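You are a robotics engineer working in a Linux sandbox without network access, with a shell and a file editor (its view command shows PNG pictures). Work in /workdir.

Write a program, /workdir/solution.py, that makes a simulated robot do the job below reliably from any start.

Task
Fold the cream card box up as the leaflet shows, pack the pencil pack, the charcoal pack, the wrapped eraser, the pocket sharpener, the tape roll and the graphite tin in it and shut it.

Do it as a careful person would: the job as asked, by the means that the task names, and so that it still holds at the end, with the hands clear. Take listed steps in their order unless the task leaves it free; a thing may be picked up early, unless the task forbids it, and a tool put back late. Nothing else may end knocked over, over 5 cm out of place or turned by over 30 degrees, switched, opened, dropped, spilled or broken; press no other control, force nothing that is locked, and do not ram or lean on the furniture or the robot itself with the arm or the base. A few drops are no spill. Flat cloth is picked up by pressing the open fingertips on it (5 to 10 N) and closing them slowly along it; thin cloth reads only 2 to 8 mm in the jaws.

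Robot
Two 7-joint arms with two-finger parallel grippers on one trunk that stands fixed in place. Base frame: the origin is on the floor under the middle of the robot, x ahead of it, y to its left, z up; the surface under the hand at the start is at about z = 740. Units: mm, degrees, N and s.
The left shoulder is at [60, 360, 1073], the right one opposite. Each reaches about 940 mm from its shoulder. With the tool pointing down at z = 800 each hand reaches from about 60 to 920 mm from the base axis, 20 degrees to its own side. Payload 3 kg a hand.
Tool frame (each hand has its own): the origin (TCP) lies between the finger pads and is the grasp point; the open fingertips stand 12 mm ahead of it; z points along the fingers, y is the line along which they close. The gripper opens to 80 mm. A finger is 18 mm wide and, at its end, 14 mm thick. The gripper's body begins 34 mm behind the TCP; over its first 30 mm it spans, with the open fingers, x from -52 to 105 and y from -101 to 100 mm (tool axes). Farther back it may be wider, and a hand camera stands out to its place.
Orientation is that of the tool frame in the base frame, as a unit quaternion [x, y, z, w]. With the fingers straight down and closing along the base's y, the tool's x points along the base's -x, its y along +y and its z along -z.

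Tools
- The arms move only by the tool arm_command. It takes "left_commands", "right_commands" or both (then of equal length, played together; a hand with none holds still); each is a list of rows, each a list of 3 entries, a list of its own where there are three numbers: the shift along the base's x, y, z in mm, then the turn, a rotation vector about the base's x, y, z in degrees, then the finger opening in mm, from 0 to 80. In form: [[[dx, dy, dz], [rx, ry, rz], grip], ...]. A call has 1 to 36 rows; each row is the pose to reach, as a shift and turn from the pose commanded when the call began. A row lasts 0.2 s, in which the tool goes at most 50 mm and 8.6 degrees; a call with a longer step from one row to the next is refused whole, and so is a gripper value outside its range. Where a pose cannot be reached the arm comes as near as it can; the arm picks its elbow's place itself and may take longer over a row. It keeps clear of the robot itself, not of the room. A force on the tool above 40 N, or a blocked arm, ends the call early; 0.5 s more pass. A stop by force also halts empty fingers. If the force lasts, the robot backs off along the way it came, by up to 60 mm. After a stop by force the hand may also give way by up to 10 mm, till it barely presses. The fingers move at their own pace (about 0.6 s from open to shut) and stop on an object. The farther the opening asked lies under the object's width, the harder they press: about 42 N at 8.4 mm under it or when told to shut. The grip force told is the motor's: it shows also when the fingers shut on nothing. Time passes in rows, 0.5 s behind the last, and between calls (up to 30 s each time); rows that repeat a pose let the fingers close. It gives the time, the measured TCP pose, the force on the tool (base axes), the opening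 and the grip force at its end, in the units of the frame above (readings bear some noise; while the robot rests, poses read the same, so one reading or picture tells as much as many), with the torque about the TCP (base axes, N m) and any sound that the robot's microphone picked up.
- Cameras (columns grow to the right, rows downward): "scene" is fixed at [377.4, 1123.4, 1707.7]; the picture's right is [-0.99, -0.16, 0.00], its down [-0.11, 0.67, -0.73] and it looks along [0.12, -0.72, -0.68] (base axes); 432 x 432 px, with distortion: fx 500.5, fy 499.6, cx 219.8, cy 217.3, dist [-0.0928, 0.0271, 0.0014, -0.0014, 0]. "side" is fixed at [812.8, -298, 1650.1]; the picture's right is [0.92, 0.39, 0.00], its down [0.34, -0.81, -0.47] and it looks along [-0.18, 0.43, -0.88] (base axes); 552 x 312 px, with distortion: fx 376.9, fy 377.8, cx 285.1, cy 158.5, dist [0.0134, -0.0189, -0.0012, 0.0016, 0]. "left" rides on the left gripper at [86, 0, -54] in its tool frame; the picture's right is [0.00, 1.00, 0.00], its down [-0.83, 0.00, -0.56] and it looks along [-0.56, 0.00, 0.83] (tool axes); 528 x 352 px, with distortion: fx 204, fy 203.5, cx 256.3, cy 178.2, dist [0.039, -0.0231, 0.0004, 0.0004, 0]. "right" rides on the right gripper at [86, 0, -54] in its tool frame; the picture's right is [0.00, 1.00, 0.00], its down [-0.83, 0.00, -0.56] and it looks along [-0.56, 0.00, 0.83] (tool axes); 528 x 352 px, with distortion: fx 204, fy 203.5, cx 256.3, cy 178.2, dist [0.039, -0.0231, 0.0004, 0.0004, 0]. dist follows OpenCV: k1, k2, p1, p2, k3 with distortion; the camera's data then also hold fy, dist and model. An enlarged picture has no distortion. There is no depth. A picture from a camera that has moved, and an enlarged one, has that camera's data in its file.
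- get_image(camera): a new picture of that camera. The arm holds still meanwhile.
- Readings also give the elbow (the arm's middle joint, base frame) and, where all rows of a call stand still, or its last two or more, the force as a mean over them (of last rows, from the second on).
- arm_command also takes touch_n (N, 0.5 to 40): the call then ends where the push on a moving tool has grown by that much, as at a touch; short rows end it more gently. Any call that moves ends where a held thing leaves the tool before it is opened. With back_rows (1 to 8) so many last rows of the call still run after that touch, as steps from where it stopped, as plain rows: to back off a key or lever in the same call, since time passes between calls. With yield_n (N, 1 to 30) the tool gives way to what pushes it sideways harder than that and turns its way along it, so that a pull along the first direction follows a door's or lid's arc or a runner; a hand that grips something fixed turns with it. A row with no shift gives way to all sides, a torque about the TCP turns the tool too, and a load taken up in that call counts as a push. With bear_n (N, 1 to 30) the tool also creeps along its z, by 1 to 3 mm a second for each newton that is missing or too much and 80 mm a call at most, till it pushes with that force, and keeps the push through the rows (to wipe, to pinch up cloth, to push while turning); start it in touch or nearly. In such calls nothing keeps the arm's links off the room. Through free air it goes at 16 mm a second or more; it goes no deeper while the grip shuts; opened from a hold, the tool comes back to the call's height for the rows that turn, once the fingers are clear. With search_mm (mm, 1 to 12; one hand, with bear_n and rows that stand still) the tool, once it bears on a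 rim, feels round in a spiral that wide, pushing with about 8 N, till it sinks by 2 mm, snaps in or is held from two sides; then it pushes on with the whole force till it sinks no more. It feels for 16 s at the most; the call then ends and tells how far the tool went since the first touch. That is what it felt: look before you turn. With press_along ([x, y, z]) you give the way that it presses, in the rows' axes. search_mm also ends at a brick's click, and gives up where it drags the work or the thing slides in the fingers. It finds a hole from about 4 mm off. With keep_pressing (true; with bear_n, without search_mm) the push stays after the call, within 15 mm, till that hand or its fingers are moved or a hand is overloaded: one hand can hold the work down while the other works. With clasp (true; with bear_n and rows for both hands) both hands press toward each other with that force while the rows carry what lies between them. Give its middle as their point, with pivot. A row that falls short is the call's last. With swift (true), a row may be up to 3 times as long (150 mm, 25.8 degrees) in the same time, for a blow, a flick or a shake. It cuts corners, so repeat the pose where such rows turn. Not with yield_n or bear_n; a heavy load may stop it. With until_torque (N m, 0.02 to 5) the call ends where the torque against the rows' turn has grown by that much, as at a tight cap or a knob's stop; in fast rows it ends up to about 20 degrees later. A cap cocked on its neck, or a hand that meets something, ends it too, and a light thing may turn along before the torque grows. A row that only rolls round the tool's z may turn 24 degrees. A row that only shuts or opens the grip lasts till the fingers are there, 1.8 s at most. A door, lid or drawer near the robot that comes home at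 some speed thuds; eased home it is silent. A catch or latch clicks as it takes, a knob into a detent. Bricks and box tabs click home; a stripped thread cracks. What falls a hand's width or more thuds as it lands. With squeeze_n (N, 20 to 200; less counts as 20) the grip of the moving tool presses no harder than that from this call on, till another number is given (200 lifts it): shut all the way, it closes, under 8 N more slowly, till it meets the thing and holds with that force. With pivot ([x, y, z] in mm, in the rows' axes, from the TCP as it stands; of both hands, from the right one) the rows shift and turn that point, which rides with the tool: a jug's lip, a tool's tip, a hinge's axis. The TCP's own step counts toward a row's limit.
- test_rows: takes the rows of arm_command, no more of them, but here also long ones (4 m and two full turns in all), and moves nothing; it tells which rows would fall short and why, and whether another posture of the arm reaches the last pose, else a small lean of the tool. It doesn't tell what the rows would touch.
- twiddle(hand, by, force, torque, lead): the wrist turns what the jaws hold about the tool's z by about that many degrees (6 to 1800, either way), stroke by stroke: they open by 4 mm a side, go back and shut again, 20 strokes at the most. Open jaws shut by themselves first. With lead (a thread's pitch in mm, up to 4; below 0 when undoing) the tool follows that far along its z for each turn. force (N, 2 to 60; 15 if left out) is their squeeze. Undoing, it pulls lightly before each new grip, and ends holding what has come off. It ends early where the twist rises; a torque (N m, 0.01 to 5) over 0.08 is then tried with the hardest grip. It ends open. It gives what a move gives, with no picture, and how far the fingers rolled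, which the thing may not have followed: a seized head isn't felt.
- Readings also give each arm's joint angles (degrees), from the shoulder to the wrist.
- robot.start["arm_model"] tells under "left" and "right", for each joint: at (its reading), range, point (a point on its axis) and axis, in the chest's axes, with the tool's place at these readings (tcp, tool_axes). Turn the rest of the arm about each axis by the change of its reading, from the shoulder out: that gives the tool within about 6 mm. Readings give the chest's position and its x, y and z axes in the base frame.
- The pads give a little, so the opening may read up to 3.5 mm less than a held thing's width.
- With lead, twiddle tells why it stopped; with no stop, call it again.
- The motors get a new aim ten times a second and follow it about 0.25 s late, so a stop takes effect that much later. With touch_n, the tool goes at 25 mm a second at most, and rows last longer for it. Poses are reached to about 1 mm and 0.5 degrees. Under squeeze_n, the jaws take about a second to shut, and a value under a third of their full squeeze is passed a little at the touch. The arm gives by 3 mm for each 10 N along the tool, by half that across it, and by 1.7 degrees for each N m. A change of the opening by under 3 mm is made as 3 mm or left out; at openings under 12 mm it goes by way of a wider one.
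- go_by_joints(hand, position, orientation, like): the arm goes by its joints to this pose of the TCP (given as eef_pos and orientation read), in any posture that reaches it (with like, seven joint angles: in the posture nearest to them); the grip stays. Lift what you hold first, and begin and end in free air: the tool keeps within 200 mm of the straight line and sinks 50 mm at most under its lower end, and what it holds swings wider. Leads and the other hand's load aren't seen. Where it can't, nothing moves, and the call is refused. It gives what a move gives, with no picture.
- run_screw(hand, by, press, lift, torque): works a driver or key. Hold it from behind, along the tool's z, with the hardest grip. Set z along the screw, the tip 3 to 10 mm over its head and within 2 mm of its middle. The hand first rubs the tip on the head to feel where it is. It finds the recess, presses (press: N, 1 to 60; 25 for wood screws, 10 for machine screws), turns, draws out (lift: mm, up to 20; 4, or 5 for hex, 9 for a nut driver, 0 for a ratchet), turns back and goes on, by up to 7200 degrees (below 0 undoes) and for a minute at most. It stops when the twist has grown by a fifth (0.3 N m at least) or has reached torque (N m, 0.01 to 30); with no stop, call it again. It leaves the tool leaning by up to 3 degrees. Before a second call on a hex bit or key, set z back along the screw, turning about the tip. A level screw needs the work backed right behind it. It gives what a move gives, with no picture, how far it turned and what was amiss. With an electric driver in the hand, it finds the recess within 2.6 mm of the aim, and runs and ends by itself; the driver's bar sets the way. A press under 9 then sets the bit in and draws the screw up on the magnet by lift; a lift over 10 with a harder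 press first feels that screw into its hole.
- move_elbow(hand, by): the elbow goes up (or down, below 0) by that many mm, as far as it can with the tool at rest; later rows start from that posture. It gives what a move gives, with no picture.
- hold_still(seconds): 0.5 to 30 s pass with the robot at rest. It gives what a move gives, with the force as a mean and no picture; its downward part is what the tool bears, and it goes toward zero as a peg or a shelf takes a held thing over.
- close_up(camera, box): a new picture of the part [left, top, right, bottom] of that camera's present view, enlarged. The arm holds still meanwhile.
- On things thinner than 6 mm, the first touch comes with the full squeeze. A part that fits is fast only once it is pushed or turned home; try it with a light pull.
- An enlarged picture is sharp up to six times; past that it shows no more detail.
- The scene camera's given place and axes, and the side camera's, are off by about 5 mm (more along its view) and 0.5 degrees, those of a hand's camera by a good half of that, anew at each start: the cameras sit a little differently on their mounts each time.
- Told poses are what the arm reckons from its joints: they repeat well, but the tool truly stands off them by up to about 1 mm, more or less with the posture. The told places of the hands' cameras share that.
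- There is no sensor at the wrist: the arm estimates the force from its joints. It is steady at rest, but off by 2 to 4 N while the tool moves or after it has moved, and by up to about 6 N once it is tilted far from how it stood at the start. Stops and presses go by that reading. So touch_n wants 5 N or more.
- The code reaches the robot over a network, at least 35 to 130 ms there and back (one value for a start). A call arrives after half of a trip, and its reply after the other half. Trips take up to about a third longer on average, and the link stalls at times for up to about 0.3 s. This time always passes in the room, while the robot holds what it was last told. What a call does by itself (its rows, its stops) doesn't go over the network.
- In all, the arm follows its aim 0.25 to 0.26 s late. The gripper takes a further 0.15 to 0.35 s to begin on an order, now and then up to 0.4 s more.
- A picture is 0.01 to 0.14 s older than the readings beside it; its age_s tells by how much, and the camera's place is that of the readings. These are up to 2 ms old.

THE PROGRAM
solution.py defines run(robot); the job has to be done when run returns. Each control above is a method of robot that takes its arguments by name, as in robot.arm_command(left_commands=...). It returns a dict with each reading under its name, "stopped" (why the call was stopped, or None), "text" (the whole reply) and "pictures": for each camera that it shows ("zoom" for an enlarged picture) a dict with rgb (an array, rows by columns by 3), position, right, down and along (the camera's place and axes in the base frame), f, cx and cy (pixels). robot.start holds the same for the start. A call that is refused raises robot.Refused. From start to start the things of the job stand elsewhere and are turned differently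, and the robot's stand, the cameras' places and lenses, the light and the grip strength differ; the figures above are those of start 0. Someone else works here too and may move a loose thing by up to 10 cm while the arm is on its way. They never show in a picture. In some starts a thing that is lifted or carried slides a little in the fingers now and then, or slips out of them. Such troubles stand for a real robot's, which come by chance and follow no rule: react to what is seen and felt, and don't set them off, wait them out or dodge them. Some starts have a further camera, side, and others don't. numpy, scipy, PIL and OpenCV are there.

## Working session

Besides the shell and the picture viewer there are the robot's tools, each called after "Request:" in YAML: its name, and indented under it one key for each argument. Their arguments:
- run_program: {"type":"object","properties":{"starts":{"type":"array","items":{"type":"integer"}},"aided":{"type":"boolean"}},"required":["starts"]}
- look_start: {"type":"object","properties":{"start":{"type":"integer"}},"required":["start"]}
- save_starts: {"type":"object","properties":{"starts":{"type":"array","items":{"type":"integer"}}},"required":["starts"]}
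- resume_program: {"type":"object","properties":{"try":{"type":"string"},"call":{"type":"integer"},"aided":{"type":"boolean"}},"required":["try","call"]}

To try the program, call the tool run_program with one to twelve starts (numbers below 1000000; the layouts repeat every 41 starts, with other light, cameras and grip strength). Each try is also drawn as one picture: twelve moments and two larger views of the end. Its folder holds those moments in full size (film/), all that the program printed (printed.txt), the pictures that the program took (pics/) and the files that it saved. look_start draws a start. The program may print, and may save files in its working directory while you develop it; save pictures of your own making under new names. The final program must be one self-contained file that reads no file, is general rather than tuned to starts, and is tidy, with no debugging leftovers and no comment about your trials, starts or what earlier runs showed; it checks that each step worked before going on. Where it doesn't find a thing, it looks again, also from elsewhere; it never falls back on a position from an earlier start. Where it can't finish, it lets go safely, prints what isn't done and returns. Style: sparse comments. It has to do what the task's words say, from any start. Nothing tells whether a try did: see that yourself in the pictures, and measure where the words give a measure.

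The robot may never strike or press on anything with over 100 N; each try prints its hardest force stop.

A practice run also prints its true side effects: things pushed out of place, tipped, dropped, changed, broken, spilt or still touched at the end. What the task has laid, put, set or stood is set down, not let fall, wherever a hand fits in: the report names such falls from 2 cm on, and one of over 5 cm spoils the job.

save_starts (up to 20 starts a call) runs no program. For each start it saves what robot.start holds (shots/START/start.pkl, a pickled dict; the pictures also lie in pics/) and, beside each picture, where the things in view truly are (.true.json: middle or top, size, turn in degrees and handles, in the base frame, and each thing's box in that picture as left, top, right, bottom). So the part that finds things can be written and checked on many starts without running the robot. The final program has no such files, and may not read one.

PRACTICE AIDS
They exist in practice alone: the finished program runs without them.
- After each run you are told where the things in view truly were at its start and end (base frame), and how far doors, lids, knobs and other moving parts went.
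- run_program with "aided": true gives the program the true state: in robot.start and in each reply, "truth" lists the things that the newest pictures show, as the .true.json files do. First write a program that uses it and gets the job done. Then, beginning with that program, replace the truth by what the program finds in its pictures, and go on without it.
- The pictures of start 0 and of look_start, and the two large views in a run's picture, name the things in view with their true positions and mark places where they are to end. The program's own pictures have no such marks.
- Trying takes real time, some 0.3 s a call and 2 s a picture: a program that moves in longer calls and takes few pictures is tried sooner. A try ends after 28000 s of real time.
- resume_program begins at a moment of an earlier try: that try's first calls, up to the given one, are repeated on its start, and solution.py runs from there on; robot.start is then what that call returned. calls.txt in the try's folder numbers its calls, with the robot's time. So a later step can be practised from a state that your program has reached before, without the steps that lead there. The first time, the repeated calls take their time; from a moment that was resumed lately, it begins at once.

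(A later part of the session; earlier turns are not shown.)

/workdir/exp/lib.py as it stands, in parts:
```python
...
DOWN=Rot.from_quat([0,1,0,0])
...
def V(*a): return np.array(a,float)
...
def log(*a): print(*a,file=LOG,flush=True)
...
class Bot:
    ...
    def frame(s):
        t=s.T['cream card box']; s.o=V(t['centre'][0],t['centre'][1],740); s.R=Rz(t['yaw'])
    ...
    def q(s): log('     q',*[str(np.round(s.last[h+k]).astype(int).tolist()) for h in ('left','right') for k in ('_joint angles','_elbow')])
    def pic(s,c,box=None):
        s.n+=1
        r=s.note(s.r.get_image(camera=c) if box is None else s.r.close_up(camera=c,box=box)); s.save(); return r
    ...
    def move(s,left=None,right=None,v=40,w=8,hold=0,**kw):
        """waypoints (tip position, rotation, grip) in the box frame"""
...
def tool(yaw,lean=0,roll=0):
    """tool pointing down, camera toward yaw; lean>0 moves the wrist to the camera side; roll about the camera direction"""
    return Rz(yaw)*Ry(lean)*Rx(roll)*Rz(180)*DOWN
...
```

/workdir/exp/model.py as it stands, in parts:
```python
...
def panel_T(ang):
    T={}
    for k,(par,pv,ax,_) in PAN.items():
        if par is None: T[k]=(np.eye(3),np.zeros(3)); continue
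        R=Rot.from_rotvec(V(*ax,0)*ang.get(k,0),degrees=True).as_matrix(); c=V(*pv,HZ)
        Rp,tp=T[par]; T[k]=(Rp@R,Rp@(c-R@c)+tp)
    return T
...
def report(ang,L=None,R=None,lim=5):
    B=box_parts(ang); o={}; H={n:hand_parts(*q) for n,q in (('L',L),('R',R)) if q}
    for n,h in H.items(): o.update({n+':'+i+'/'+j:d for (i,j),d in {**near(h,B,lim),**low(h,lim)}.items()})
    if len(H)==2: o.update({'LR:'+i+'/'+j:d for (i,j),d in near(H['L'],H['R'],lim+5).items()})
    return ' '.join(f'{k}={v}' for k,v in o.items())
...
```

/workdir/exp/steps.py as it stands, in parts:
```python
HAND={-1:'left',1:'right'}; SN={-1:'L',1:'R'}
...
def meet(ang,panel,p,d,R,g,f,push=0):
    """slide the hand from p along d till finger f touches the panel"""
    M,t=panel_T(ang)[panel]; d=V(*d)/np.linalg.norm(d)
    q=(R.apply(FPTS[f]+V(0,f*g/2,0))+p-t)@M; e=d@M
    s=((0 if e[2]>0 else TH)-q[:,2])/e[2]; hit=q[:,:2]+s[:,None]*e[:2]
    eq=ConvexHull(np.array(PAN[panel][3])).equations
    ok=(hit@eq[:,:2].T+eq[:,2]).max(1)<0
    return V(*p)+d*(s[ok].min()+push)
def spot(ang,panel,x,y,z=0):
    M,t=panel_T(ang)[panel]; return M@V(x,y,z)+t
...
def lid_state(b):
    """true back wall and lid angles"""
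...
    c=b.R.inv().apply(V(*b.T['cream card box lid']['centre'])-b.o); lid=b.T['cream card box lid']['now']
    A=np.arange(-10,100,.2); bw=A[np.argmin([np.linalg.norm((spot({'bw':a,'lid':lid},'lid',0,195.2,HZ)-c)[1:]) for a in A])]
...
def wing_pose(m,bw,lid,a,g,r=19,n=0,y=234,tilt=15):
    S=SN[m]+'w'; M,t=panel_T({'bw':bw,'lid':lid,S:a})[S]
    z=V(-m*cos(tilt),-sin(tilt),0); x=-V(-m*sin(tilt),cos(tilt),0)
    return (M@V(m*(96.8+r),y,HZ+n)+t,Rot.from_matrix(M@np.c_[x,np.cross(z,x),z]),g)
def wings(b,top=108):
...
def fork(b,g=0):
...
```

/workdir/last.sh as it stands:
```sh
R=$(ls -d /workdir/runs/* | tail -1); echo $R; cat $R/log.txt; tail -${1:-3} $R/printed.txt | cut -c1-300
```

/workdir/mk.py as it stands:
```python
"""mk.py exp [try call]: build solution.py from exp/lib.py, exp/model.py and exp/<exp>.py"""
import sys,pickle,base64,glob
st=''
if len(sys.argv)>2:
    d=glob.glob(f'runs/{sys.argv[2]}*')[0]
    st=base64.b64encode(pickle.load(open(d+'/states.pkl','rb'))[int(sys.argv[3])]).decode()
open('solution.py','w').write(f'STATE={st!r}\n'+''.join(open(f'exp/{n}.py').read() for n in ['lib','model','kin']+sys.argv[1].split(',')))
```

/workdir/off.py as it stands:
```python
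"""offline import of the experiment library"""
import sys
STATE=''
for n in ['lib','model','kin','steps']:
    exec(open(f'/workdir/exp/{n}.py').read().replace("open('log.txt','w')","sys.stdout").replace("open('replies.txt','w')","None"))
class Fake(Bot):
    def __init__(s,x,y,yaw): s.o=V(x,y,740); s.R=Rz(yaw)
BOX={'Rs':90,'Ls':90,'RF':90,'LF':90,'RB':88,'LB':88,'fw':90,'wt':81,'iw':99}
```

Request:
resume_program:
  try: "050_start2"
  call: 252
  aided: true

```text
start 2: the program crashed; ended at 527 s after 15 calls; force stops 0; side effects: none; picture: runs/051_start2/film.png
truly, at the start (base frame, mm): cream card box middle [540.0, 159.0, 741.0], turned -94.0 degrees; pencil pack middle [459.0, -186.0, 753.0], turned 105.0 degrees; cream card box inside top [542.0, 159.0, 743.0], turned -94.0 degrees; charcoal pack middle [521.0, -179.0, 753.0], turned 105.0 degrees; wrapped eraser middle [590.0, -200.0, 753.0], turned 105.0 degrees; pocket sharpener middle [565.0, -108.0, 755.0], turned 105.0 degrees; tape roll middle [652.0, -184.0, 754.0], turned 105.0 degrees; graphite tin middle [627.0, -91.0, 754.0], turned 105.0 degrees; cream card box back wall middle [640.0, 152.0, 741.0], turned to -0.0 degrees (shut 90.0, open 0.0); goods tray middle [551.0, -161.0, 746.0], turned 105.0 degrees; cream card box lid middle [735.0, 147.0, 741.0], turned to 0.0 degrees (shut 90.0, open 0.0); cream card box left back ear middle [647.0, 277.0, 741.0], turned to 0.0 degrees (shut 90.0, open 0.0); cream card box right back ear middle [632.0, 28.0, 741.0], turned to 0.0 degrees (shut 90.0, open 0.0); cream card box left side middle [548.0, 284.0, 741.0], turned to 0.0 degrees (shut 90.0, open 0.0); cream card box right side middle [532.0, 34.0, 741.0],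 turned to 0.0 degrees (shut 90.0, open 0.0); cream card box left lid wing middle [745.0, 261.0, 741.0], turned to 0.0 degrees (shut 90.0, open 0.0)
truly, at the end (base frame, mm): cream card box middle [522.0, 190.0, 741.0], turned -90.0 degrees; pencil pack middle [567.0, 190.0, 751.0], turned 90.0 degrees; charcoal pack middle [567.0, 189.0, 768.0], turned 90.0 degrees; wrapped eraser middle [481.0, 228.0, 751.0], turned 90.0 degrees; pocket sharpener middle [482.0, 151.0, 753.0], turned 89.0 degrees; tape roll middle [524.0, 227.0, 752.0], turned 90.0 degrees; graphite tin middle [525.0, 151.0, 752.0], turned 90.0 degrees; cream card box right side middle [521.0, 89.0, 765.0], turned to 90.0 degrees (shut 90.0, open 0.0); cream card box left side middle [522.0, 292.0, 765.0], turned to 90.1 degrees (shut 90.0, open 0.0); cream card box right back ear middle [596.0, 115.0, 765.0], turned to 86.1 degrees (shut 90.0, open 0.0); cream card box left back ear middle [597.0, 265.0, 765.0], turned to 86.2 degrees (shut 90.0, open 0.0); cream card box left lid wing middle [696.0, 305.0, 815.0], turned to 0.1 degrees (shut 90.0, open 0.0); cream card box right lid wing middle [695.0, 75.0, 815.0], turned to 0.1 degrees (shut 90.0, open 0.0); cream card box wall top middle [448.0, 190.0, 789.0], turned to 79.3 degrees (shut 90.0, open 0.0); cream card box back wall middle [617.0, 190.0, 756.0], turned to 37.4 degrees (shut 90.0, open 0.0); cream card box lid middle [693.0, 190.0, 813.0], turned to -0.5 degrees (shut 90.0, open 0.0)
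truly, parts that move: cream card box back wall turns from 90 (shut) to 0 (open) degrees: -0 at the start, -0 to 37.4 on the way, 37.4 at the end; cream card box lid turns from 90 (shut) to 0 (open) degrees: 0 at the start, -0.5 to 0.4 on the way, -0.5 at the end; cream card box left back ear turns from 90 (shut) to 0 (open) degrees: 0 at the start, 0 to 86.2 on the way, 86.2 at the end; cream card box right back ear turns from 90 (shut) to 0 (open) degrees: 0 at the start, 0 to 86.2 on the way, 86.1 at the end; cream card box left side turns from 90 (shut) to 0 (open) degrees: 0 at the start, 0 to 90.1 on the way, 90.1 at the end; cream card box right side turns from 90 (shut) to 0 (open) degrees: 0 at the start, 0 to 90.1 on the way, 90 at the end; cream card box left lid wing turns from 90 (shut) to 0 (open) degrees: 0 at the start, 0 to 0.1 on the way, 0.1 at the end; cream card box inner wall turns from 90 (shut) to 0 (open) degrees: 100.1 at the start, 99.7 to 100.9 on the way, 99.7 at the end
Traceback (most recent call last):
  File "solution.py", line 454, in run
    wings(b); fork(b)
    ~~~~~^^^
  File "solution.py", line 433, in wings
    b.move(**{HAND[m]:[P(m,a,0) for a in np.linspace(12,top,13)[1:]]},w=8.5,hold=15); b.st('top'); b.q()
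    ~~~~~~^^^^^^^^^^^^^^^^^^^^^^^^^^^^^^^^^^^^^^^^^^^^^^^^^^^^^^^^^^^^^^^^^^^^^^^^^^
  File "solution.py", line 90, in move
    if s.strict and not kw.get('touch_n'): s.st('halt'); s.q(); s.pic('scene'); raise SystemError('halt')
                                                                                ^^^^^^^^^^^^^^^^^^^^^^^^^
SystemError: halt
```

```bash
cd /workdir && sh last.sh | cut -c1-260
```

```text
/workdir/runs/051_start2
255 slid       L[-290.   -70.1  248.1][ 0.9  0.5 -0.2] R[  1.  -73.6  24.2][ 0.6  0.1 -0.7] box[0. 1. 2.]0/0 iw=100.9 wt=79.5 fw=89.6 RF=89.6 Rs=90.0 Ls=90.1 RB=86.1 LB=86.2
     q [23, -24, -40, 149, -20, 51, -2] [15, 437, 1387] [56, 46, -1, 96, 0, 38, -35] [221, -127, 1236]
     lid state 99.8 0.1 [-122.   22.   77.]
     stage room -33 -68 gap -118 0 0 [ -70.   30.   45.  137.   70.   63. -163.] [ -18.   32.   45.  131.  127.   46. -184.]
     q [-69, 29, 44, 137, 71, 64, -163] [187, 531, 1321] [-15, 31, 42, 131, 128, 47, -183] [281, -362, 1314]
265 pinch      L[-115.4   46.   156.3][ 2.9  1.3 -1.5] R[115.6  45.4 156.3][ 1.5 -0.4 -0.7] box[0. 0. 1.]0/0 Ls=90.1 Rs=90.0 LB=86.2 RB=86.1 bw=37.4 lid=-0.5 wt=79.3 iw=99.7
   >> right hand out of reach, approached as far as the arm can: row 4 (row 4: joint 5, 7 at its end (1 is at the shoulder); short by 3.0 mm and 4.0 degrees)
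266 halt       L[-115.8   45.9  156.1][ 3.   1.7 -1.9] R[111.5  37.8 154.7][ 0.7 -1.5  0.3] box[0. 0. 1.]0/0 Rs=90.0 Ls=90.1 RB=86.1 LB=86.2 wt=79.3 bw=37.4 lid=-0.5 iw=99.7
     q [-61, 32, 46, 132, 69, 61, -160] [216, 519, 1312] [-11, 40, 48, 125, 164, 49, -209] [313, -346, 1278]
    if s.strict and not kw.get('touch_n'): s.st('halt'); s.q(); s.pic('scene'); raise SystemError('halt')
                                                                                ^^^^^^^^^^^^^^^^^^^^^^^^^
SystemError: halt
```

```bash
cd /workdir && python3 - <<'E'
s=open('exp/steps.py').read()
s=s.replace('''    """true back wall and lid angles"""
''','''    """true back wall and lid angles"""
    if 'lid' not in b.now:
        bw,lid=b.mem.get('lid',(38,0)); b.mem['lid']=(b.now.get('bw',bw),lid); log('     lid state (old)',b.mem['lid']); return b.mem['lid']
''').replace("log('     lid state',round(bw,1),lid,c); return bw,lid","log('     lid state',round(bw,1),lid); b.mem['lid']=(bw,lid); return bw,lid")
open('exp/steps.py','w').write(s)
E
grep -n "" runs/051_start2/calls.txt | tail -16 | cut -c1-100
cat > exp/e7.py <<'E'
def run(robot):
    b=Bot(robot); b.frame()
    wings(b); fork(b)
E
python3 mk.py steps,e7 051 258
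```

```text
252:252 498.4 s get_image
253:253 501.4 s arm_command
254:254 503.7 s go_by_joints
255:255 507.7 s arm_command
256:256 509.3 s arm_command
257:257 510.9 s arm_command
258:258 511.0 s get_image
259:259 515.4 s go_by_joints
260:260 520.0 s go_by_joints
261:261 521.3 s arm_command
262:262 521.4 s get_image
263:263 521.5 s get_image
264:264 523.1 s arm_command
265:265 525.3 s arm_command
266:266 526.7 s arm_command
267:267 526.8 s get_image
```

Request:
resume_program:
  try: "051_start2"
  call: 258
  aided: true

```text
start 2: the program crashed; ended at 554 s after 24 calls; force stops 0; side effects: set box lid is still touched; set box right dust is still touched; set box left dust is still touched; picture: runs/052_start2/film.png
truly, at the start (base frame, mm): cream card box middle [540.0, 159.0, 741.0], turned -94.0 degrees; pencil pack middle [459.0, -186.0, 753.0], turned 105.0 degrees; cream card box inside top [542.0, 159.0, 743.0], turned -94.0 degrees; charcoal pack middle [521.0, -179.0, 753.0], turned 105.0 degrees; wrapped eraser middle [590.0, -200.0, 753.0], turned 105.0 degrees; pocket sharpener middle [565.0, -108.0, 755.0], turned 105.0 degrees; tape roll middle [652.0, -184.0, 754.0], turned 105.0 degrees; graphite tin middle [627.0, -91.0, 754.0], turned 105.0 degrees; cream card box back wall middle [640.0, 152.0, 741.0], turned to -0.0 degrees (shut 90.0, open 0.0); goods tray middle [551.0, -161.0, 746.0], turned 105.0 degrees; cream card box lid middle [735.0, 147.0, 741.0], turned to 0.0 degrees (shut 90.0, open 0.0); cream card box left back ear middle [647.0, 277.0, 741.0], turned to 0.0 degrees (shut 90.0, open 0.0); cream card box right back ear middle [632.0, 28.0, 741.0], turned to 0.0 degrees (shut 90.0, open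 0.0); cream card box left side middle [548.0, 284.0, 741.0], turned to 0.0 degrees (shut 90.0, open 0.0); cream card box right side middle [532.0, 34.0, 741.0], turned to 0.0 degrees (shut 90.0, open 0.0); cream card box left lid wing middle [745.0, 261.0, 741.0], turned to 0.0 degrees (shut 90.0, open 0.0)
truly, at the end (base frame, mm): cream card box middle [516.0, 181.0, 742.0], turned -91.0 degrees; pencil pack middle [556.0, 179.0, 753.0], turned 90.0 degrees; cream card box inside top [518.0, 180.0, 744.0], turned -91.0 degrees; charcoal pack middle [556.0, 178.0, 770.0], turned 90.0 degrees; pocket sharpener middle [473.0, 143.0, 754.0], turned 87.0 degrees; tape roll middle [512.0, 215.0, 753.0], turned 91.0 degrees; graphite tin middle [514.0, 142.0, 753.0], turned 88.0 degrees; cream card box left lid wing middle [683.0, 261.0, 828.0], turned to 131.3 degrees (shut 90.0, open 0.0); cream card box right lid wing middle [684.0, 96.0, 820.0], turned to 163.8 degrees (shut 90.0, open 0.0); cream card box lid flap middle [743.0, 175.0, 876.0], turned to 55.7 degrees (shut 90.0, open 0.0); cream card box lid middle [687.0, 176.0, 815.0], turned to -1.8 degrees (shut 90.0, open 0.0); cream card box left back ear middle [592.0, 254.0, 767.0], turned to 86.0 degrees (shut 90.0, open 0.0); cream card box right back ear middle [589.0, 104.0, 766.0], turned to 86.0 degrees (shut 90.0, open 0.0); cream card box back wall middle [611.0, 178.0, 758.0], turned to 38.1 degrees (shut 90.0, open 0.0); cream card box left side middle [518.0, 282.0, 767.0], turned to 90.1 degrees (shut 90.0, open 0.0); cream card box right side middle [513.0, 79.0, 765.0], turned to 90.0 degrees (shut 90.0, open 0.0)
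truly, parts that move: cream card box back wall turns from 90 (shut) to 0 (open) degrees: -0 at the start, -0 to 38.3 on the way, 38.1 at the end; cream card box lid turns from 90 (shut) to 0 (open) degrees: 0 at the start, -1.8 to 2.2 on the way, -1.8 at the end; cream card box left back ear turns from 90 (shut) to 0 (open) degrees: 0 at the start, 0 to 86.2 on the way, 86 at the end; cream card box right back ear turns from 90 (shut) to 0 (open) degrees: 0 at the start, 0 to 86.2 on the way, 86 at the end; cream card box left side turns from 90 (shut) to 0 (open) degrees: 0 at the start, 0 to 90.1 on the way, 90.1 at the end; cream card box right side turns from 90 (shut) to 0 (open) degrees: 0 at the start, 0 to 90.1 on the way, 90 at the end; cream card box left lid wing turns from 90 (shut) to 0 (open) degrees: 0 at the start, 0 to 131.3 on the way, 131.3 at the end; cream card box inner wall turns from 90 (shut) to 0 (open) degrees: 100.8 at the start, 99.7 to 100.9 on the way, 99.7 at the end
Traceback (most recent call last):
  File "solution.py", line 452, in run
    wings(b); fork(b)
              ~~~~^^^
  File "solution.py", line 447, in fork
    b.move(**both_(0,14,-22,n=13),hold=4,squeeze_n=20); b.st('14')
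    ~~~~~~^^^^^^^^^^^^^^^^^^^^^^^^^^^^^^^^^^^^^^^^^^^^
  File "solution.py", line 90, in move
    if s.strict and not kw.get('touch_n'): s.st('halt'); s.q(); s.pic('scene'); raise SystemError('halt')
                                                                                ^^^^^^^^^^^^^^^^^^^^^^^^^
SystemError: halt
```

```bash
cd /workdir && sh last.sh | cut -c1-260
```

```text
/workdir/runs/052_start2
     lid state (old) (37.4, 0)
     stage room 15 20 gap -117 0 0 [-17.  47.   0.  89.  60.  84. -83.] [  7.  48.  15.  90.  75.  53. -75.]
     q [-18, 47, 1, 89, 59, 83, -82] [333, 448, 1230] [7, 48, 15, 90, 75, 52, -74] [343, -304, 1226]
265 pinch      L[-115.8  199.6  100.3][ 1.9  1.6 -0.5] R[115.2 199.  100.1][ 1.1  0.  -2.1] box[-1.  0.  2.]0/0 Lw=11.9 Rw=11.3 flap=55.8 lid=-1.1 LB=86.1 RB=86.1 bw=38.3 Ls=90.1
266 top        L[-116.8  199.6  100.2][-0.2  1.7 -0.8] R[ 91.5 190.6 111.5][1.4 2.4 1.5] box[-2. -1.  1.]-1/0 Lw=12.1 Rw=107.3 flap=55.8 lid=-0.6 RB=86.1 LB=86.1 bw=38.0 Rs=90.0
     q [-17, 55, 6, 81, 61, 86, -82] [355, 440, 1188] [66, 70, -47, 58, 19, 59, 45] [246, -97, 1127]
267 back       L[-116.1  198.7  100.1][-2.1  0.9 -0.1] R[110.9 194.  108.9][3.3 1.1 0.1] box[-0. -1.  2.]0/0 Lw=11.9 Rw=45.4 flap=55.8 lid=-1.0 RB=86.1 LB=86.1 bw=38.2 Rs=90.0
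268 top        L[-90.7 190.2 111.4][ 1.  -2.6  0.4] R[110.8 193.7 108.5][ 1.   1.5 -0.5] box[-0. -2.  2.]0/1 Lw=108.3 Rw=44.6 flap=55.8 lid=2.0 LB=86.1 RB=86.1 bw=35.0 Ls=90.1
     q [60, 46, -50, 115, 27, 20, 8] [248, 164, 1255] [25, 49, 10, 86, 66, 25, -49] [319, -227, 1221]
269 back       L[-107.3  192.   110.4][-0.9  0.   0.3] R[111.  193.4 108.5][ 3.5 -0.6 -1.2] box[-1. -3.  3.]-1/1 Lw=61.6 Rw=44.7 flap=55.8 lid=1.8 LB=86.1 RB=86.1 bw=35.1 Ls=90.1
272 free       L[-129.1  167.2  141. ][ 1.7  1.3 -1.8] R[129.3 166.8 142. ][ 1.3  0.2 -0.5] box[-0. -2.  1.]0/0 Lw=60.0 Rw=59.3 flap=55.8 LB=86.1 RB=86.0 bw=35.4 Ls=90.1
     lid state 36.0 0.0
276 side       L[-131.6  201.4   97.2][ 1.5  2.3 -0.3] R[132.3 200.9  97.1][ 1.  -0.2 -0.5] box[-0. -2.  1.]0/0 Lw=60.0 Rw=59.3 flap=55.8 LB=86.1 RB=86.0 bw=35.4 Ls=90.1
278 d5         L[-93.1 201.6  96.9][-2.2  3.4  0.4] R[ 92.8 201.8  97.6][ 4.9 -0.6  1.4] box[-0. -4.  1.]0/0 Lw=104.2 Rw=104.3 flap=55.8 lid=-0.5 LB=86.1 RB=86.0 bw=33.6 Ls=90.1
     lid state 34.8 -0.5
279 26         L[-92.5 196.2 104. ][-0.8  1.8 -0.4] R[ 93.1 196.  105. ][ 3.9 -1.  -1.8] box[ 1. -5.  1.]-1/0 Lw=103.9 Rw=112.3 flap=55.7 lid=-0.5 LB=86.1 RB=86.0 bw=36.0 Ls=90.1
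280 d22        L[-75.4 196.2 104.6][-1.1  3.6 -0.5] R[ 75.5 196.  105.1][ 3.6 -0.2 -0.1] box[ 8. -5.  2.]-1/0 Lw=117.5 Rw=142.9 flap=55.7 lid=-0.6 LB=86.0 RB=86.0 bw=36.0 Ls=90.1
   >> stopped in row 2 (right hand): the held thing left the tool; the commanded pose is now the measured one
281 halt       L[-74.6 196.4 104.4][ 0.2  3.1 -0.2] R[ 75.  195.9 104.2][ 3.4 -0.3 -1. ] box[ 9. -6.  2.]-1/0 Lw=131.3 Rw=163.8 flap=55.7 lid=-1.8 LB=86.0 RB=86.0 bw=38.1 Ls=90.1
     q [-19, 63, 12, 71, 58, 94, -80] [368, 445, 1143] [12, 73, 20, 56, 70, 68, -70] [372, -266, 1090]
    if s.strict and not kw.get('touch_n'): s.st('halt'); s.q(); s.pic('scene'); raise SystemError('halt')
                                                                                ^^^^^^^^^^^^^^^^^^^^^^^^^
SystemError: halt
```

```bash
cd /workdir
cat >> exp/steps.py <<'E'
def shut(b,h,g,hold=4,**kw):
    b.strict=False
    for i in range(3):
        c=b.cmd[h]
        if not b.move(**{h:(None,None,g)},hold=hold,**kw)['stopped']: break
    b.strict=True
def wings2(b,top=108):
    bw,lid=lid_state(b)
    P=lambda m,*a,**k: wing_pose(m,bw,lid,*a,**k)
    for m in (1,-1):
        h=HAND[m]
        b.move(**{h:[P(m,a,0) for a in np.linspace(12,top,13)[1:]]},w=8.5,hold=8); b.st('top'); b.q()
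        b.move(**{h:[P(m,a,0) for a in np.linspace(top,60,7)[1:]]},w=8.5,hold=1)
        b.move(**{h:(None,None,30)},hold=3)
        b.move(**{h:[P(m,60,30,58),P(m,30,30,60),P(m,0,30,40,n=9)]},v=15,hold=1); b.st('side'); b.pic(h)
        b.move(**{h:P(m,0,30,-5,n=9)},v=5,hold=1); b.st('d5')
        b.move(**{h:P(m,0,30,-25,n=9)},v=4,hold=1); b.st('d25')
        b.move(**{h:P(m,0,30,-25,n=12)},v=4)
        shut(b,h,16); b.st('16'); b.move(**{h:P(m,0,16,-25,n=5)},v=3); b.st('n5')
        shut(b,h,0,hold=10); b.st('shut'); log(b.last[h+'_grip_width']); b.pic(h); lid_state(b)
    b.move(left=(None,None,30),right=(None,None,30),hold=3); b.st('open')
    b.move(**{HAND[m]:[P(m,0,30,-15,n=10),P(m,0,30,45,n=10)] for m in (1,-1)},v=8); b.pic('left'); b.pic('right'); b.st('out'); lid_state(b); b.pic('scene')
def pusher(bw,lid,r,lean=65,g=0,push=0):
    """left fingertips on the lid's outer face, r from its hinge"""
    ang={'bw':bw,'lid':lid}; R=tool(270,-lean); n=panel_T(ang)['lid'][0][:,2]
    c=R.apply(V(9,0,0))*np.clip((90+lean-bw-lid)/10,-1,1)
    return (meet(ang,'lid',spot(ang,'lid',0,123.6+r)-c-40*n,n,R,g,1,push),R,g)
def tucker(th,f,r,lean=30,g=50,push=0):
    ang={'bw':90,'lid':th,'flap':f}; R=tool(270,lean); n=panel_T(ang)['flap'][0][:,2]
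    return (spot(ang,'flap',0,266.8+r)+push*n-R.apply(V(-9,0,0)),R,g)
def stopper(d=0,lean=35,g=50,z=43):
    R=tool(270,lean); return (V(0,-77.8-d,z)-R.apply(V(-9,0,0)),R,g)
E
cat > t_.py <<'E'
from off import *
A={**BOX,'flap':56,'Rw':95,'Lw':95}
for bw,lid,r in ((36,0,132),(55,3,130),(75,6,125),(80,6,90),(86,6,60),(90,10,45),(90,30,45),(90,47,45)):
    print(bw,lid,r,pusher(bw,lid,r)[0],report({**A,'bw':bw,'lid':lid},L=pusher(bw,lid,r),R=stopper(),lim=10))
for th,f,r in ((68,56,30),(68,80,28),(68,104,25),(73,104,23),(78,100,19),(80,100,16)):
    print(th,f,r,tucker(th,f,r)[0],spot({'bw':90,'lid':th,'flap':f},'flap',0,305.5),report({**A,'bw':90,'lid':th,'flap':f},L=pusher(90,th,45),R=tucker(th,f,r),lim=10))
E
python3 t_.py
cat > exp/e7.py <<'E'
def run(robot):
    b=Bot(robot); b.mem['lid']=(37.4,0); b.now={}
    wings2(b)
E
python3 mk.py steps,e7 052 265
```

```text
36 0 132 [  0.  226.   97.4] L:f+/lid=0.0 L:f+/flap=2.3 L:f-/lid=-0.0 L:f-/flap=2.3 R:f+/fw=-0.0 R:f+/wt=3.1 R:f+/iw=6.6 R:f+/LF=5.1 R:f-/fw=-0.0 R:f-/wt=3.1 R:f-/iw=6.6 R:f-/RF=5.1
55 3 130 [  0.  177.3 141.3] L:f+/lid=-0.0 L:f+/flap=7.3 L:f-/lid=-0.0 L:f-/flap=7.3 R:f+/fw=-0.0 R:f+/wt=3.1 R:f+/iw=6.6 R:f+/LF=5.1 R:f-/fw=-0.0 R:f-/wt=3.1 R:f-/iw=6.6 R:f-/RF=5.1
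75 6 125 [  0.  113.3 161.9] L:f+/lid=-0.0 L:f-/lid=-0.0 R:f+/fw=-0.0 R:f+/wt=3.1 R:f+/iw=6.6 R:f+/LF=5.1 R:f-/fw=-0.0 R:f-/wt=3.1 R:f-/iw=6.6 R:f-/RF=5.1
80 6 90 [  0.   96.1 129.2] L:f+/lid=-0.0 L:f-/lid=-0.0 R:f+/fw=-0.0 R:f+/wt=3.1 R:f+/iw=6.6 R:f+/LF=5.1 R:f-/fw=-0.0 R:f-/wt=3.1 R:f-/iw=6.6 R:f-/RF=5.1
86 6 60 [  0.   82.8 100.1] L:f+/lid=0.0 L:f-/lid=0.0 R:f+/fw=-0.0 R:f+/wt=3.1 R:f+/iw=6.6 R:f+/LF=5.1 R:f-/fw=-0.0 R:f-/wt=3.1 R:f-/iw=6.6 R:f-/RF=5.1
90 10 45 [ 0.  73.8 84.8] L:f+/lid=0.0 L:f-/lid=0.0 R:f+/fw=-0.0 R:f+/wt=3.1 R:f+/iw=6.6 R:f+/LF=5.1 R:f-/fw=-0.0 R:f-/wt=3.1 R:f-/iw=6.6 R:f-/RF=5.1
90 30 45 [ 0.  60.3 80.6] L:f+/lid=-0.0 L:f-/lid=-0.0 R:f+/fw=-0.0 R:f+/wt=3.1 R:f+/iw=6.6 R:f+/LF=5.1 R:f-/fw=-0.0 R:f-/wt=3.1 R:f-/iw=6.6 R:f-/RF=5.1
90 47 45 [ 0.  52.9 76.8] L:f+/lid=-0.0 L:f-/lid=-0.0 R:f+/fw=-0.0 R:f+/wt=3.1 R:f+/iw=6.6 R:f+/LF=5.1 R:f-/fw=-0.0 R:f-/wt=3.1 R:f-/iw=6.6 R:f-/RF=5.1
68 56 30 [ -0.  -89.7  81.8] [  0.  -89.1  81.5] L:f+/lid=-0.0 L:f-/lid=-0.0 R:f+/flap=0.0 R:f-/flap=0.0
68 80 28 [ -0.  -80.   74.5] [  0.  -77.9  69.9] L:f+/lid=-0.0 L:f-/lid=-0.0 R:f+/flap=0.0 R:f-/flap=0.0
68 104 25 [ -0.  -68.8  73. ] [  0.  -62.9  63.9] L:f+/lid=-0.0 L:f-/lid=-0.0 R:f+/flap=-0.0 R:f-/flap=-0.0
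73 104 23 [ -0.  -70.7  62.9] [  0.  -63.8  51.7] L:f+/lid=-0.0 L:f-/lid=-0.0 R:f+/fw=9.0 R:f+/wt=8.4 R:f+/iw=8.9 R:f+/lid=8.8 R:f+/flap=0.0 R:f-/fw=9.0 R:f-/wt=8.4 R:f-/iw=8.9 R:f-/lid=8.8 R:f-/flap=0.0
78 100 19 [ -0.  -73.3  54.7] [  0.  -66.2  39.5] L:f+/lid=0.0 L:f-/lid=0.0 R:f+/fw=3.0 R:f+/wt=2.2 R:f+/iw=4.2 R:f+/lid=6.9 R:f+/flap=-0.0 R:f-/fw=3.0 R:f-/wt=2.2 R:f-/iw=4.2 R:f-/lid=6.9 R:f-/flap=-0.0
80 100 16 [ -0.  -73.6  52.8] [  0.  -65.8  34.6] L:f+/lid=0.0 L:f-/lid=0.0 R:f+/fw=1.7 R:f+/wt=0.9 R:f+/iw=3.3 R:f+/lid=5.6 R:f+/flap=-0.0 R:f-/fw=1.7 R:f-/wt=0.9 R:f-/iw=3.3 R:f-/lid=5.6 R:f-/flap=-0.0
```

Request:
resume_program:
  try: "052_start2"
  call: 265
  aided: true

```text
start 2: the program ran to its end; ended at 573 s after 29 calls; force stops 0; side effects: set box lid is still touched; set box left dust is still touched; picture: runs/053_start2/film.png
truly, at the start (base frame, mm): cream card box middle [540.0, 159.0, 741.0], turned -94.0 degrees; pencil pack middle [459.0, -186.0, 753.0], turned 105.0 degrees; cream card box inside top [542.0, 159.0, 743.0], turned -94.0 degrees; charcoal pack middle [521.0, -179.0, 753.0], turned 105.0 degrees; wrapped eraser middle [590.0, -200.0, 753.0], turned 105.0 degrees; pocket sharpener middle [565.0, -108.0, 755.0], turned 105.0 degrees; tape roll middle [652.0, -184.0, 754.0], turned 105.0 degrees; graphite tin middle [627.0, -91.0, 754.0], turned 105.0 degrees; cream card box back wall middle [640.0, 152.0, 741.0], turned to -0.0 degrees (shut 90.0, open 0.0); goods tray middle [551.0, -161.0, 746.0], turned 105.0 degrees; cream card box lid middle [735.0, 147.0, 741.0], turned to 0.0 degrees (shut 90.0, open 0.0); cream card box left back ear middle [647.0, 277.0, 741.0], turned to 0.0 degrees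 (shut 90.0, open 0.0); cream card box right back ear middle [632.0, 28.0, 741.0], turned to 0.0 degrees (shut 90.0, open 0.0); cream card box left side middle [548.0, 284.0, 741.0], turned to 0.0 degrees (shut 90.0, open 0.0); cream card box right side middle [532.0, 34.0, 741.0], turned to 0.0 degrees (shut 90.0, open 0.0); cream card box left lid wing middle [745.0, 261.0, 741.0], turned to 0.0 degrees (shut 90.0, open 0.0)
truly, at the end (base frame, mm): cream card box middle [512.0, 229.0, 741.0], turned -89.0 degrees; pencil pack middle [552.0, 230.0, 751.0], turned 91.0 degrees; cream card box inside top [513.0, 229.0, 743.0], turned -89.0 degrees; charcoal pack middle [552.0, 230.0, 768.0], turned 90.0 degrees; wrapped eraser middle [467.0, 264.0, 751.0], turned 92.0 degrees; pocket sharpener middle [467.0, 193.0, 753.0], turned 87.0 degrees; tape roll middle [508.0, 266.0, 752.0], turned 93.0 degrees; graphite tin middle [507.0, 194.0, 752.0], turned 86.0 degrees; cream card box left lid wing middle [679.0, 342.0, 821.0], turned to 52.3 degrees (shut 90.0, open 0.0); cream card box right lid wing middle [684.0, 127.0, 822.0], turned to 58.5 degrees (shut 90.0, open 0.0); cream card box lid flap middle [747.0, 235.0, 866.0], turned to 55.7 degrees (shut 90.0, open 0.0); cream card box lid middle [687.0, 234.0, 807.0], turned to -0.6 degrees (shut 90.0, open 0.0); cream card box left back ear middle [585.0, 306.0, 765.0], turned to 86.3 degrees (shut 90.0, open 0.0); cream card box back wall middle [608.0, 232.0, 755.0], turned to 34.2 degrees (shut 90.0, open 0.0); cream card box right back ear middle [589.0, 156.0, 765.0], turned to 86.0 degrees (shut 90.0, open 0.0); cream card box left side middle [509.0, 331.0, 765.0], turned to 90.0 degrees (shut 90.0, open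 0.0)
truly, parts that move: cream card box back wall turns from 90 (shut) to 0 (open) degrees: -0 at the start, -0 to 38.7 on the way, 34.2 at the end; cream card box lid turns from 90 (shut) to 0 (open) degrees: 0 at the start, -1.6 to 5.9 on the way, -0.6 at the end; cream card box left back ear turns from 90 (shut) to 0 (open) degrees: 0 at the start, 0 to 86.3 on the way, 86.3 at the end; cream card box right back ear turns from 90 (shut) to 0 (open) degrees: 0 at the start, 0 to 86.2 on the way, 86 at the end; cream card box left side turns from 90 (shut) to 0 (open) degrees: 0 at the start, 0 to 90.1 on the way, 90 at the end; cream card box right side turns from 90 (shut) to 0 (open) degrees: 0 at the start, 0 to 90 on the way, 90 at the end; cream card box left lid wing turns from 90 (shut) to 0 (open) degrees: 0 at the start, 0 to 111.9 on the way, 52.3 at the end; cream card box wall top turns from 90 (shut) to 0 (open) degrees: 79.3 at the start, 79.3 to 79.3 on the way, 79.3 at the end
```

```bash
cd /workdir && sh last.sh | cut -c1-260
```

```text
/workdir/runs/053_start2
     lid state (old) (37.4, 0)
266 top        L[-116.9  199.3  100.3][-0.2  1.9  0.1] R[ 91.2 190.6 111.6][1.3 1.7 0.6] box[-2. -1.  2.]-1/0 Lw=12.1 Rw=107.7 flap=55.8 lid=-0.9 RB=86.1 LB=86.1 bw=38.2 Rs=90.0
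     q [-17, 55, 6, 81, 61, 86, -82] [355, 440, 1188] [65, 71, -47, 57, 19, 60, 45] [247, -97, 1125]
269 side       L[-115.7  199.3  100.1][ 1.8  1.8 -0.3] R[136.3 196.1 103.9][ 1.  -0.7 -0.7] box[0. 0. 2.]0/0 Lw=11.8 Rw=57.2 flap=55.8 lid=-1.5 LB=86.1 RB=86.1 bw=38.5 Ls=90.1
271 d5         L[-119.6  199.3  100.2][-4.8  2.3  0.5] R[ 95.8 197.7 104.6][11. -2.  1.] box[0. 0. 3.]1/1 Lw=10.5 Rw=95.1 flap=55.8 lid=2.5 RB=86.1 LB=86.1 bw=34.0 Rs=90.0
272 d25        L[-129.8  200.4  100.1][-18.8   1.1  -0.2] R[ 84.8 202.1 103. ][27.  -0.2  1.2] box[-8.  2.  4.]2/2 Lw=10.5 Rw=97.6 flap=55.8 lid=4.4 RB=86.1 LB=86.1 bw=32.0 Rs=90.0
274 16         L[-130.   200.4  100.4][-20.7   1.3  -0.3] R[ 84.9 199.4 104.4][25.8 -0.2 -1.5] box[-12.   2.   2.]0/0 Lw=13.0 Rw=97.5 flap=55.8 lid=-1.0 RB=86.0 LB=86.1 bw=38.2 Rs=90.0
275 n5         L[-130.3  200.7  100.3][-20.9   2.6  -0.7] R[ 84.4 203.8 100.6][24.4 -1.4  1. ] box[-10.   3.   3.]1/1 Lw=11.9 Rw=98.6 flap=55.8 lid=2.1 RB=86.0 LB=86.1 bw=34.8 Rs=90.0
276 shut       L[-130.8  200.4  100.3][-22.3   1.1  -0.3] R[ 85.7 204.3  98.6][25.8 -0.7 -1.2] box[-12.   3.   2.]1/0 Lw=12.8 Rw=95.8 flap=55.8 lid=-0.6 RB=86.0 LB=86.1 bw=37.9 Ls=90.1
0.0
     lid state 37.0 -0.6
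278 top        L[-104.3  190.1  110.7][-22.1  -1.    2.3] R[ 84.5 203.2  97.9][24.  -0.9 -0.9] box[-11.  -1.   2.]1/0 Lw=111.9 Rw=93.2 flap=55.8 lid=1.2 LB=86.1 RB=86.0 bw=35.6 Ls=90.1
     q [60, 47, -51, 115, 27, 20, 9] [249, 162, 1251] [11, 74, 20, 55, 70, 68, -71] [373, -269, 1087]
281 side       L[-136.4  195.9  104.1][1.6 1.7 0.9] R[ 72.  198.6 101.3][ 2.5 -1.4 -2.3] box[-30. -10.   8.]-1/4 Lw=42.6 Rw=58.6 flap=55.8 RB=86.2 LB=86.3 bw=36.0 Ls=90.1
283 d5         L[-92.1 196.4 104.2][0.1 3.8 1.8] R[ 72.4 198.5 101.3][ 3.2 -2.2 -2.4] box[-36. -12.   7.]-2/3 Rw=59.1 Lw=84.0 flap=55.7 LB=86.3 bw=34.6 RB=86.1 Ls=90.0
284 d25        L[-78.9 197.6 104.2][-10.1   3.8   1.3] R[ 77.4 200.2 100. ][12.2 -3.6 -1.8] box[-24. -10.   6.]-1/2 Rw=84.1 Lw=87.7 flap=55.7 lid=-0.2 LB=86.3 bw=34.7 RB=86.1 Ls=90.0
286 16         L[-79.1 196.9 104.3][-8.2  5.7  0.3] R[ 76.6 199.9 102.7][12.9 -4.9  1.3] box[-24. -11.   7.]-1/3 Rw=85.0 Lw=90.1 flap=55.7 lid=0.5 LB=86.3 bw=34.0 RB=86.1 Ls=90.0
287 n5         L[-79.  200.7  99.8][-8.5  4.6  0.8] R[ 76.2 199.8 102.9][12.  -5.2  2.4] box[-26. -12.  10.]-3/5 Rw=83.1 Lw=92.0 flap=55.7 lid=5.9 LB=86.3 bw=28.1 RB=86.1 Ls=90.0
288 shut       L[-79.  200.9  99.6][-8.4  4.8  0.7] R[ 76.2 199.8 102.9][12.1 -5.2  2.5] box[-26. -12.  10.]-3/5 Rw=83.0 Lw=92.0 flap=55.7 lid=5.9 LB=86.3 bw=28.1 RB=86.1 Ls=90.0
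25.5
     lid state 35.0 5.9
290 open       L[-77.5 199.9 100.9][-7.3  4.   0.6] R[ 76.1 199.7 101.1][11.  -3.4  0.6] box[-32. -17.  16.]-6/8 Lw=95.5 Rw=78.5 flap=55.7 lid=2.7 LB=86.3 bw=30.4 RB=86.0 Ls=90.0
293 out        L[-141.9  195.7  104.6][3.1 1.9 0.4] R[141.3 195.3 105.9][ 0.4 -0.4 -0.8] box[-39. -10.   1.]1/0 Lw=52.3 Rw=58.5 flap=55.7 lid=-0.6 LB=86.3 bw=34.2 RB=86.0 Ls=90.0
     lid state 37.0 -0.6
```

```bash
cd /workdir && python3 - <<'E'
s=open('exp/steps.py').read()
a=s.index("        b.move(**{h:(None,None,30)},hold=3)\n"); e=s.index("        shut(b,h,0,hold=10)")
s=s[:a]+'''        b.move(**{h:(None,None,46)},hold=3)
        b.move(**{h:[P(m,60,46,60),P(m,30,46,60),P(m,0,46,40,n=4)]},v=15,hold=1); b.st('side'); b.pic(h)
        b.move(**{h:P(m,0,46,-12,n=4)},v=5,hold=1); b.st('d12')
        b.strict=False; b.move(**{h:P(m,0,26,-12,n=11)},v=3,hold=3); b.strict=True; b.st('26')
        b.move(**{h:P(m,0,26,-28,n=11)},v=4,hold=1); b.st('d28')
        shut(b,h,16); b.st('16'); b.move(**{h:P(m,0,16,-28,n=5)},v=3); b.st('n5')
'''+s[e:]
open('exp/steps.py','w').write(s)
E
python3 mk.py steps,e7 052 265
```

```text
(no output)
```

Request:
resume_program:
  try: "052_start2"
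  call: 265
  aided: true

```text
start 2: the program ran to its end; ended at 578 s after 30 calls; force stops 0; side effects: none; picture: runs/054_start2/film.png
truly, at the start (base frame, mm): cream card box middle [540.0, 159.0, 741.0], turned -94.0 degrees; pencil pack middle [459.0, -186.0, 753.0], turned 105.0 degrees; cream card box inside top [542.0, 159.0, 743.0], turned -94.0 degrees; charcoal pack middle [521.0, -179.0, 753.0], turned 105.0 degrees; wrapped eraser middle [590.0, -200.0, 753.0], turned 105.0 degrees; pocket sharpener middle [565.0, -108.0, 755.0], turned 105.0 degrees; tape roll middle [652.0, -184.0, 754.0], turned 105.0 degrees; graphite tin middle [627.0, -91.0, 754.0], turned 105.0 degrees; cream card box back wall middle [640.0, 152.0, 741.0], turned to -0.0 degrees (shut 90.0, open 0.0); goods tray middle [551.0, -161.0, 746.0], turned 105.0 degrees; cream card box lid middle [735.0, 147.0, 741.0], turned to 0.0 degrees (shut 90.0, open 0.0); cream card box left back ear middle [647.0, 277.0, 741.0], turned to 0.0 degrees (shut 90.0, open 0.0); cream card box right back ear middle [632.0, 28.0, 741.0], turned to 0.0 degrees (shut 90.0, open 0.0); cream card box left side middle [548.0, 284.0, 741.0], turned to 0.0 degrees (shut 90.0, open 0.0); cream card box right side middle [532.0, 34.0, 741.0], turned to 0.0 degrees (shut 90.0, open 0.0); cream card box left lid wing middle [745.0, 261.0, 741.0], turned to 0.0 degrees (shut 90.0, open 0.0)
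truly, at the end (base frame, mm): cream card box middle [523.0, 188.0, 741.0], turned -91.0 degrees; pencil pack middle [565.0, 187.0, 751.0], turned 89.0 degrees; cream card box inside top [525.0, 188.0, 743.0], turned -91.0 degrees; charcoal pack middle [565.0, 186.0, 768.0], turned 89.0 degrees; wrapped eraser middle [480.0, 224.0, 751.0], turned 91.0 degrees; pocket sharpener middle [481.0, 151.0, 753.0], turned 88.0 degrees; tape roll middle [522.0, 224.0, 752.0], turned 91.0 degrees; graphite tin middle [523.0, 150.0, 752.0], turned 88.0 degrees; cream card box right lid wing middle [686.0, 94.0, 829.0], turned to 103.6 degrees (shut 90.0, open 0.0); cream card box left lid wing middle [688.0, 280.0, 829.0], turned to 99.7 degrees (shut 90.0, open 0.0); cream card box lid flap middle [751.0, 186.0, 875.0], turned to 55.8 degrees (shut 90.0, open 0.0); cream card box lid middle [695.0, 186.0, 813.0], turned to -0.5 degrees (shut 90.0, open 0.0); cream card box left back ear middle [599.0, 262.0, 765.0], turned to 86.0 degrees (shut 90.0, open 0.0); cream card box right back ear middle [597.0, 112.0, 765.0], turned to 86.0 degrees (shut 90.0, open 0.0); cream card box back wall middle [619.0, 187.0, 756.0], turned to 37.2 degrees (shut 90.0, open 0.0); cream card box left side middle [525.0, 290.0, 765.0], turned to 90.0 degrees (shut 90.0, open 0.0)
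truly, parts that move: cream card box back wall turns from 90 (shut) to 0 (open) degrees: -0 at the start, -0 to 39.1 on the way, 37.2 at the end; cream card box lid turns from 90 (shut) to 0 (open) degrees: 0 at the start, -2.5 to 1.7 on the way, -0.5 at the end; cream card box left back ear turns from 90 (shut) to 0 (open) degrees: 0 at the start, 0 to 86.1 on the way, 86 at the end; cream card box right back ear turns from 90 (shut) to 0 (open) degrees: 0 at the start, 0 to 86.1 on the way, 86 at the end; cream card box left side turns from 90 (shut) to 0 (open) degrees: 0 at the start, 0 to 90.1 on the way, 90 at the end; cream card box right side turns from 90 (shut) to 0 (open) degrees: 0 at the start, 0 to 90 on the way, 90 at the end; cream card box left lid wing turns from 90 (shut) to 0 (open) degrees: 0 at the start, 0 to 172 on the way, 99.7 at the end; cream card box right lid wing turns from 90 (shut) to 0 (open) degrees: 11.3 at the start, 11.3 to 172 on the way, 103.6 at the end
```

```bash
cd /workdir && sh last.sh | cut -c1-260
```

```text
/workdir/runs/054_start2
     lid state (old) (37.4, 0)
266 top        L[-116.6  199.2  100.3][ 0.5  1.9 -0.2] R[ 91.6 190.2 111.6][1.2 2.4 0.8] box[-2. -1.  2.]-1/0 Lw=12.1 Rw=107.5 flap=55.8 lid=-0.8 RB=86.1 LB=86.1 bw=38.1 Rs=90.0
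     q [-17, 55, 6, 81, 61, 86, -82] [355, 440, 1188] [65, 70, -47, 58, 19, 60, 45] [247, -97, 1126]
269 side       L[-115.6  199.4  100.3][ 1.8  2.4 -0.5] R[137.  199.3 100.6][ 1.2 -1.2 -1. ] box[ 1. -0.  2.]0/0 Lw=11.7 Rw=57.2 flap=55.8 lid=-1.3 LB=86.1 RB=86.1 bw=38.4 Ls=90.1
271 d12        L[-117.   199.2  100. ][-1.6  2.7  0.2] R[ 85.5 199.2 100. ][ 6.9 -0.   0.1] box[0. 0. 2.]0/0 Lw=11.2 Rw=117.4 flap=55.8 lid=0.7 RB=86.1 LB=86.1 bw=36.3 Rs=90.0
272 26         L[-116.6  199.4  100.2][-0.6  2.  -0.6] R[ 85.5 194.6 105.5][ 5.3  0.3 -0.8] box[0. 0. 2.]0/0 Rw=121.6 Lw=11.6 flap=55.8 lid=-0.6 RB=86.1 LB=86.1 bw=37.7 Rs=90.0
273 d28        L[-117.3  199.8  100.2][-1.4  3.  -1.3] R[ 70.2 195.5 105.6][7.9 0.4 0.1] box[-1.  1.  2.]0/0 Rw=141.4 Lw=11.9 flap=55.8 lid=-1.1 RB=86.1 LB=86.1 bw=38.2 Rs=90.0
   >> stopped in row 2 (right hand): the held thing left the tool; the commanded pose is now the measured one
275 16         L[-116.8  199.2  100.9][ 2.   1.8 -1.4] R[ 69.9 195.6 105.1][ 4.1  0.6 -2.5] box[-2. -1.  3.]-1/1 Rw=156.8 Lw=12.4 flap=55.8 lid=-1.5 RB=86.0 LB=86.1 bw=38.9 Ls=90.1
276 n5         L[-117.8  199.6  100.7][ 0.9  1.8 -0.9] R[ 69.  198.7 101.8][ 3.9 -0.5  0.2] box[-1.  1.  2.]0/0 Rw=157.6 Lw=11.6 flap=55.8 lid=-1.6 RB=86.0 LB=86.1 bw=38.8 Ls=90.1
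277 shut       L[-117.4  199.4  100.8][ 0.2  1.7 -0.6] R[ 69.5 198.  101.2][ 4.4  0.5 -0.6] box[-2. -1.  3.]-1/1 Rw=172.0 Lw=12.7 flap=55.8 lid=-1.8 RB=86.0 LB=86.1 bw=39.1 Ls=90.1
5.4
     lid state 40.0 -1.8
279 top        L[-91.5 191.2 111.5][ 0.2 -0.4  0.3] R[ 69.3 198.2 101.4][ 1.6 -0.3 -1.6] box[-1. -3.  5.]-1/2 Rw=172.0 Lw=110.0 flap=55.8 lid=1.0 LB=86.1 RB=86.0 bw=35.7 Ls=90.1
     q [59, 46, -50, 116, 26, 19, 9] [249, 166, 1256] [13, 75, 20, 53, 70, 68, -70] [371, -261, 1080]
282 side       L[-137.2  198.6  100.3][ 2.4  3.3 -0.1] R[ 69.1 198.2 101.5][ 0.8 -0.5 -1.1] box[-2. -2.  4.]-1/2 Rw=172.0 Lw=58.6 flap=55.8 lid=0.9 RB=86.0 bw=36.1 LB=86.1 Rs=90.0
284 d12        L[-87.  199.4  99.1][-2.7  3.   0.8] R[ 70.2 198.5 101.7][ 4.8 -0.9 -0.9] box[-2. -2.  4.]-1/2 Rw=172.0 Lw=118.2 flap=55.8 lid=1.4 LB=86.1 RB=86.0 bw=35.8 Ls=90.0
285 26         L[-85.9 195.5 104.7][-0.6  3.4 -1.3] R[ 69.9 198.4 101.9][ 4.6 -0.4 -1.3] box[-2. -1.  4.]-1/2 Lw=123.9 Rw=172.0 flap=55.8 lid=0.7 LB=86.1 RB=86.0 bw=36.5 Ls=90.0
286 d28        L[-70.  195.2 105.1][-2.1  2.   1.3] R[ 70.6 198.7 101.9][ 5.5 -0.6 -0.9] box[-2. -1.  4.]-1/1 Lw=143.5 Rw=172.0 flap=55.8 LB=86.1 RB=86.0 bw=37.3 Ls=90.0
287 16         L[-70.4 195.1 104.5][-1.3  3.1  0.8] R[ 70.  197.9 102.4][ 5.  -1.6 -0.3] box[-1. -1.  3.]-1/1 Lw=155.6 Rw=172.0 lid=-1.7 flap=55.8 LB=86.1 RB=86.0 bw=38.5 Ls=90.0
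288 n5         L[-69.9 198.4 101.1][-0.6  1.3  1.3] R[ 70.2 198.8 101.8][ 4.  -0.7 -0.3] box[-2. -1.  4.]-1/1 Lw=157.3 Rw=172.0 lid=-0.3 flap=55.8 LB=86.1 RB=86.0 bw=37.3 Ls=90.0
289 shut       L[-69.4 198.  101. ][-1.   2.   0.9] R[ 70.  198.2 101.3][3.7 0.  0.5] box[-2. -1.  3.]0/1 Lw=172.0 Rw=172.0 lid=-2.5 flap=55.8 LB=86.1 RB=86.0 bw=39.0 Ls=90.0
6.1
     lid state 40.8 -2.5
291 open       L[-68.6 198.3 101.4][1.4 2.5 1.1] R[ 68.7 198.5 101.3][ 2.8  0.3 -0.1] box[ 1. -1.  2.]1/0 Rw=136.5 Lw=138.3 flap=55.8 lid=-0.6 RB=86.0 LB=86.1 bw=35.2 Rs=90.0
294 out        L[-141.9  195.6  105. ][3.4 3.6 0.2] R[141.3 195.4 105.1][ 0.7 -0.3 -1.7] box[2. 1. 1.]-1/0 Rw=103.6 Lw=99.7 flap=55.8 lid=-0.5 RB=86.0 LB=86.0 bw=37.2 Ls=90.0
     lid state 37.0 -0.5
```

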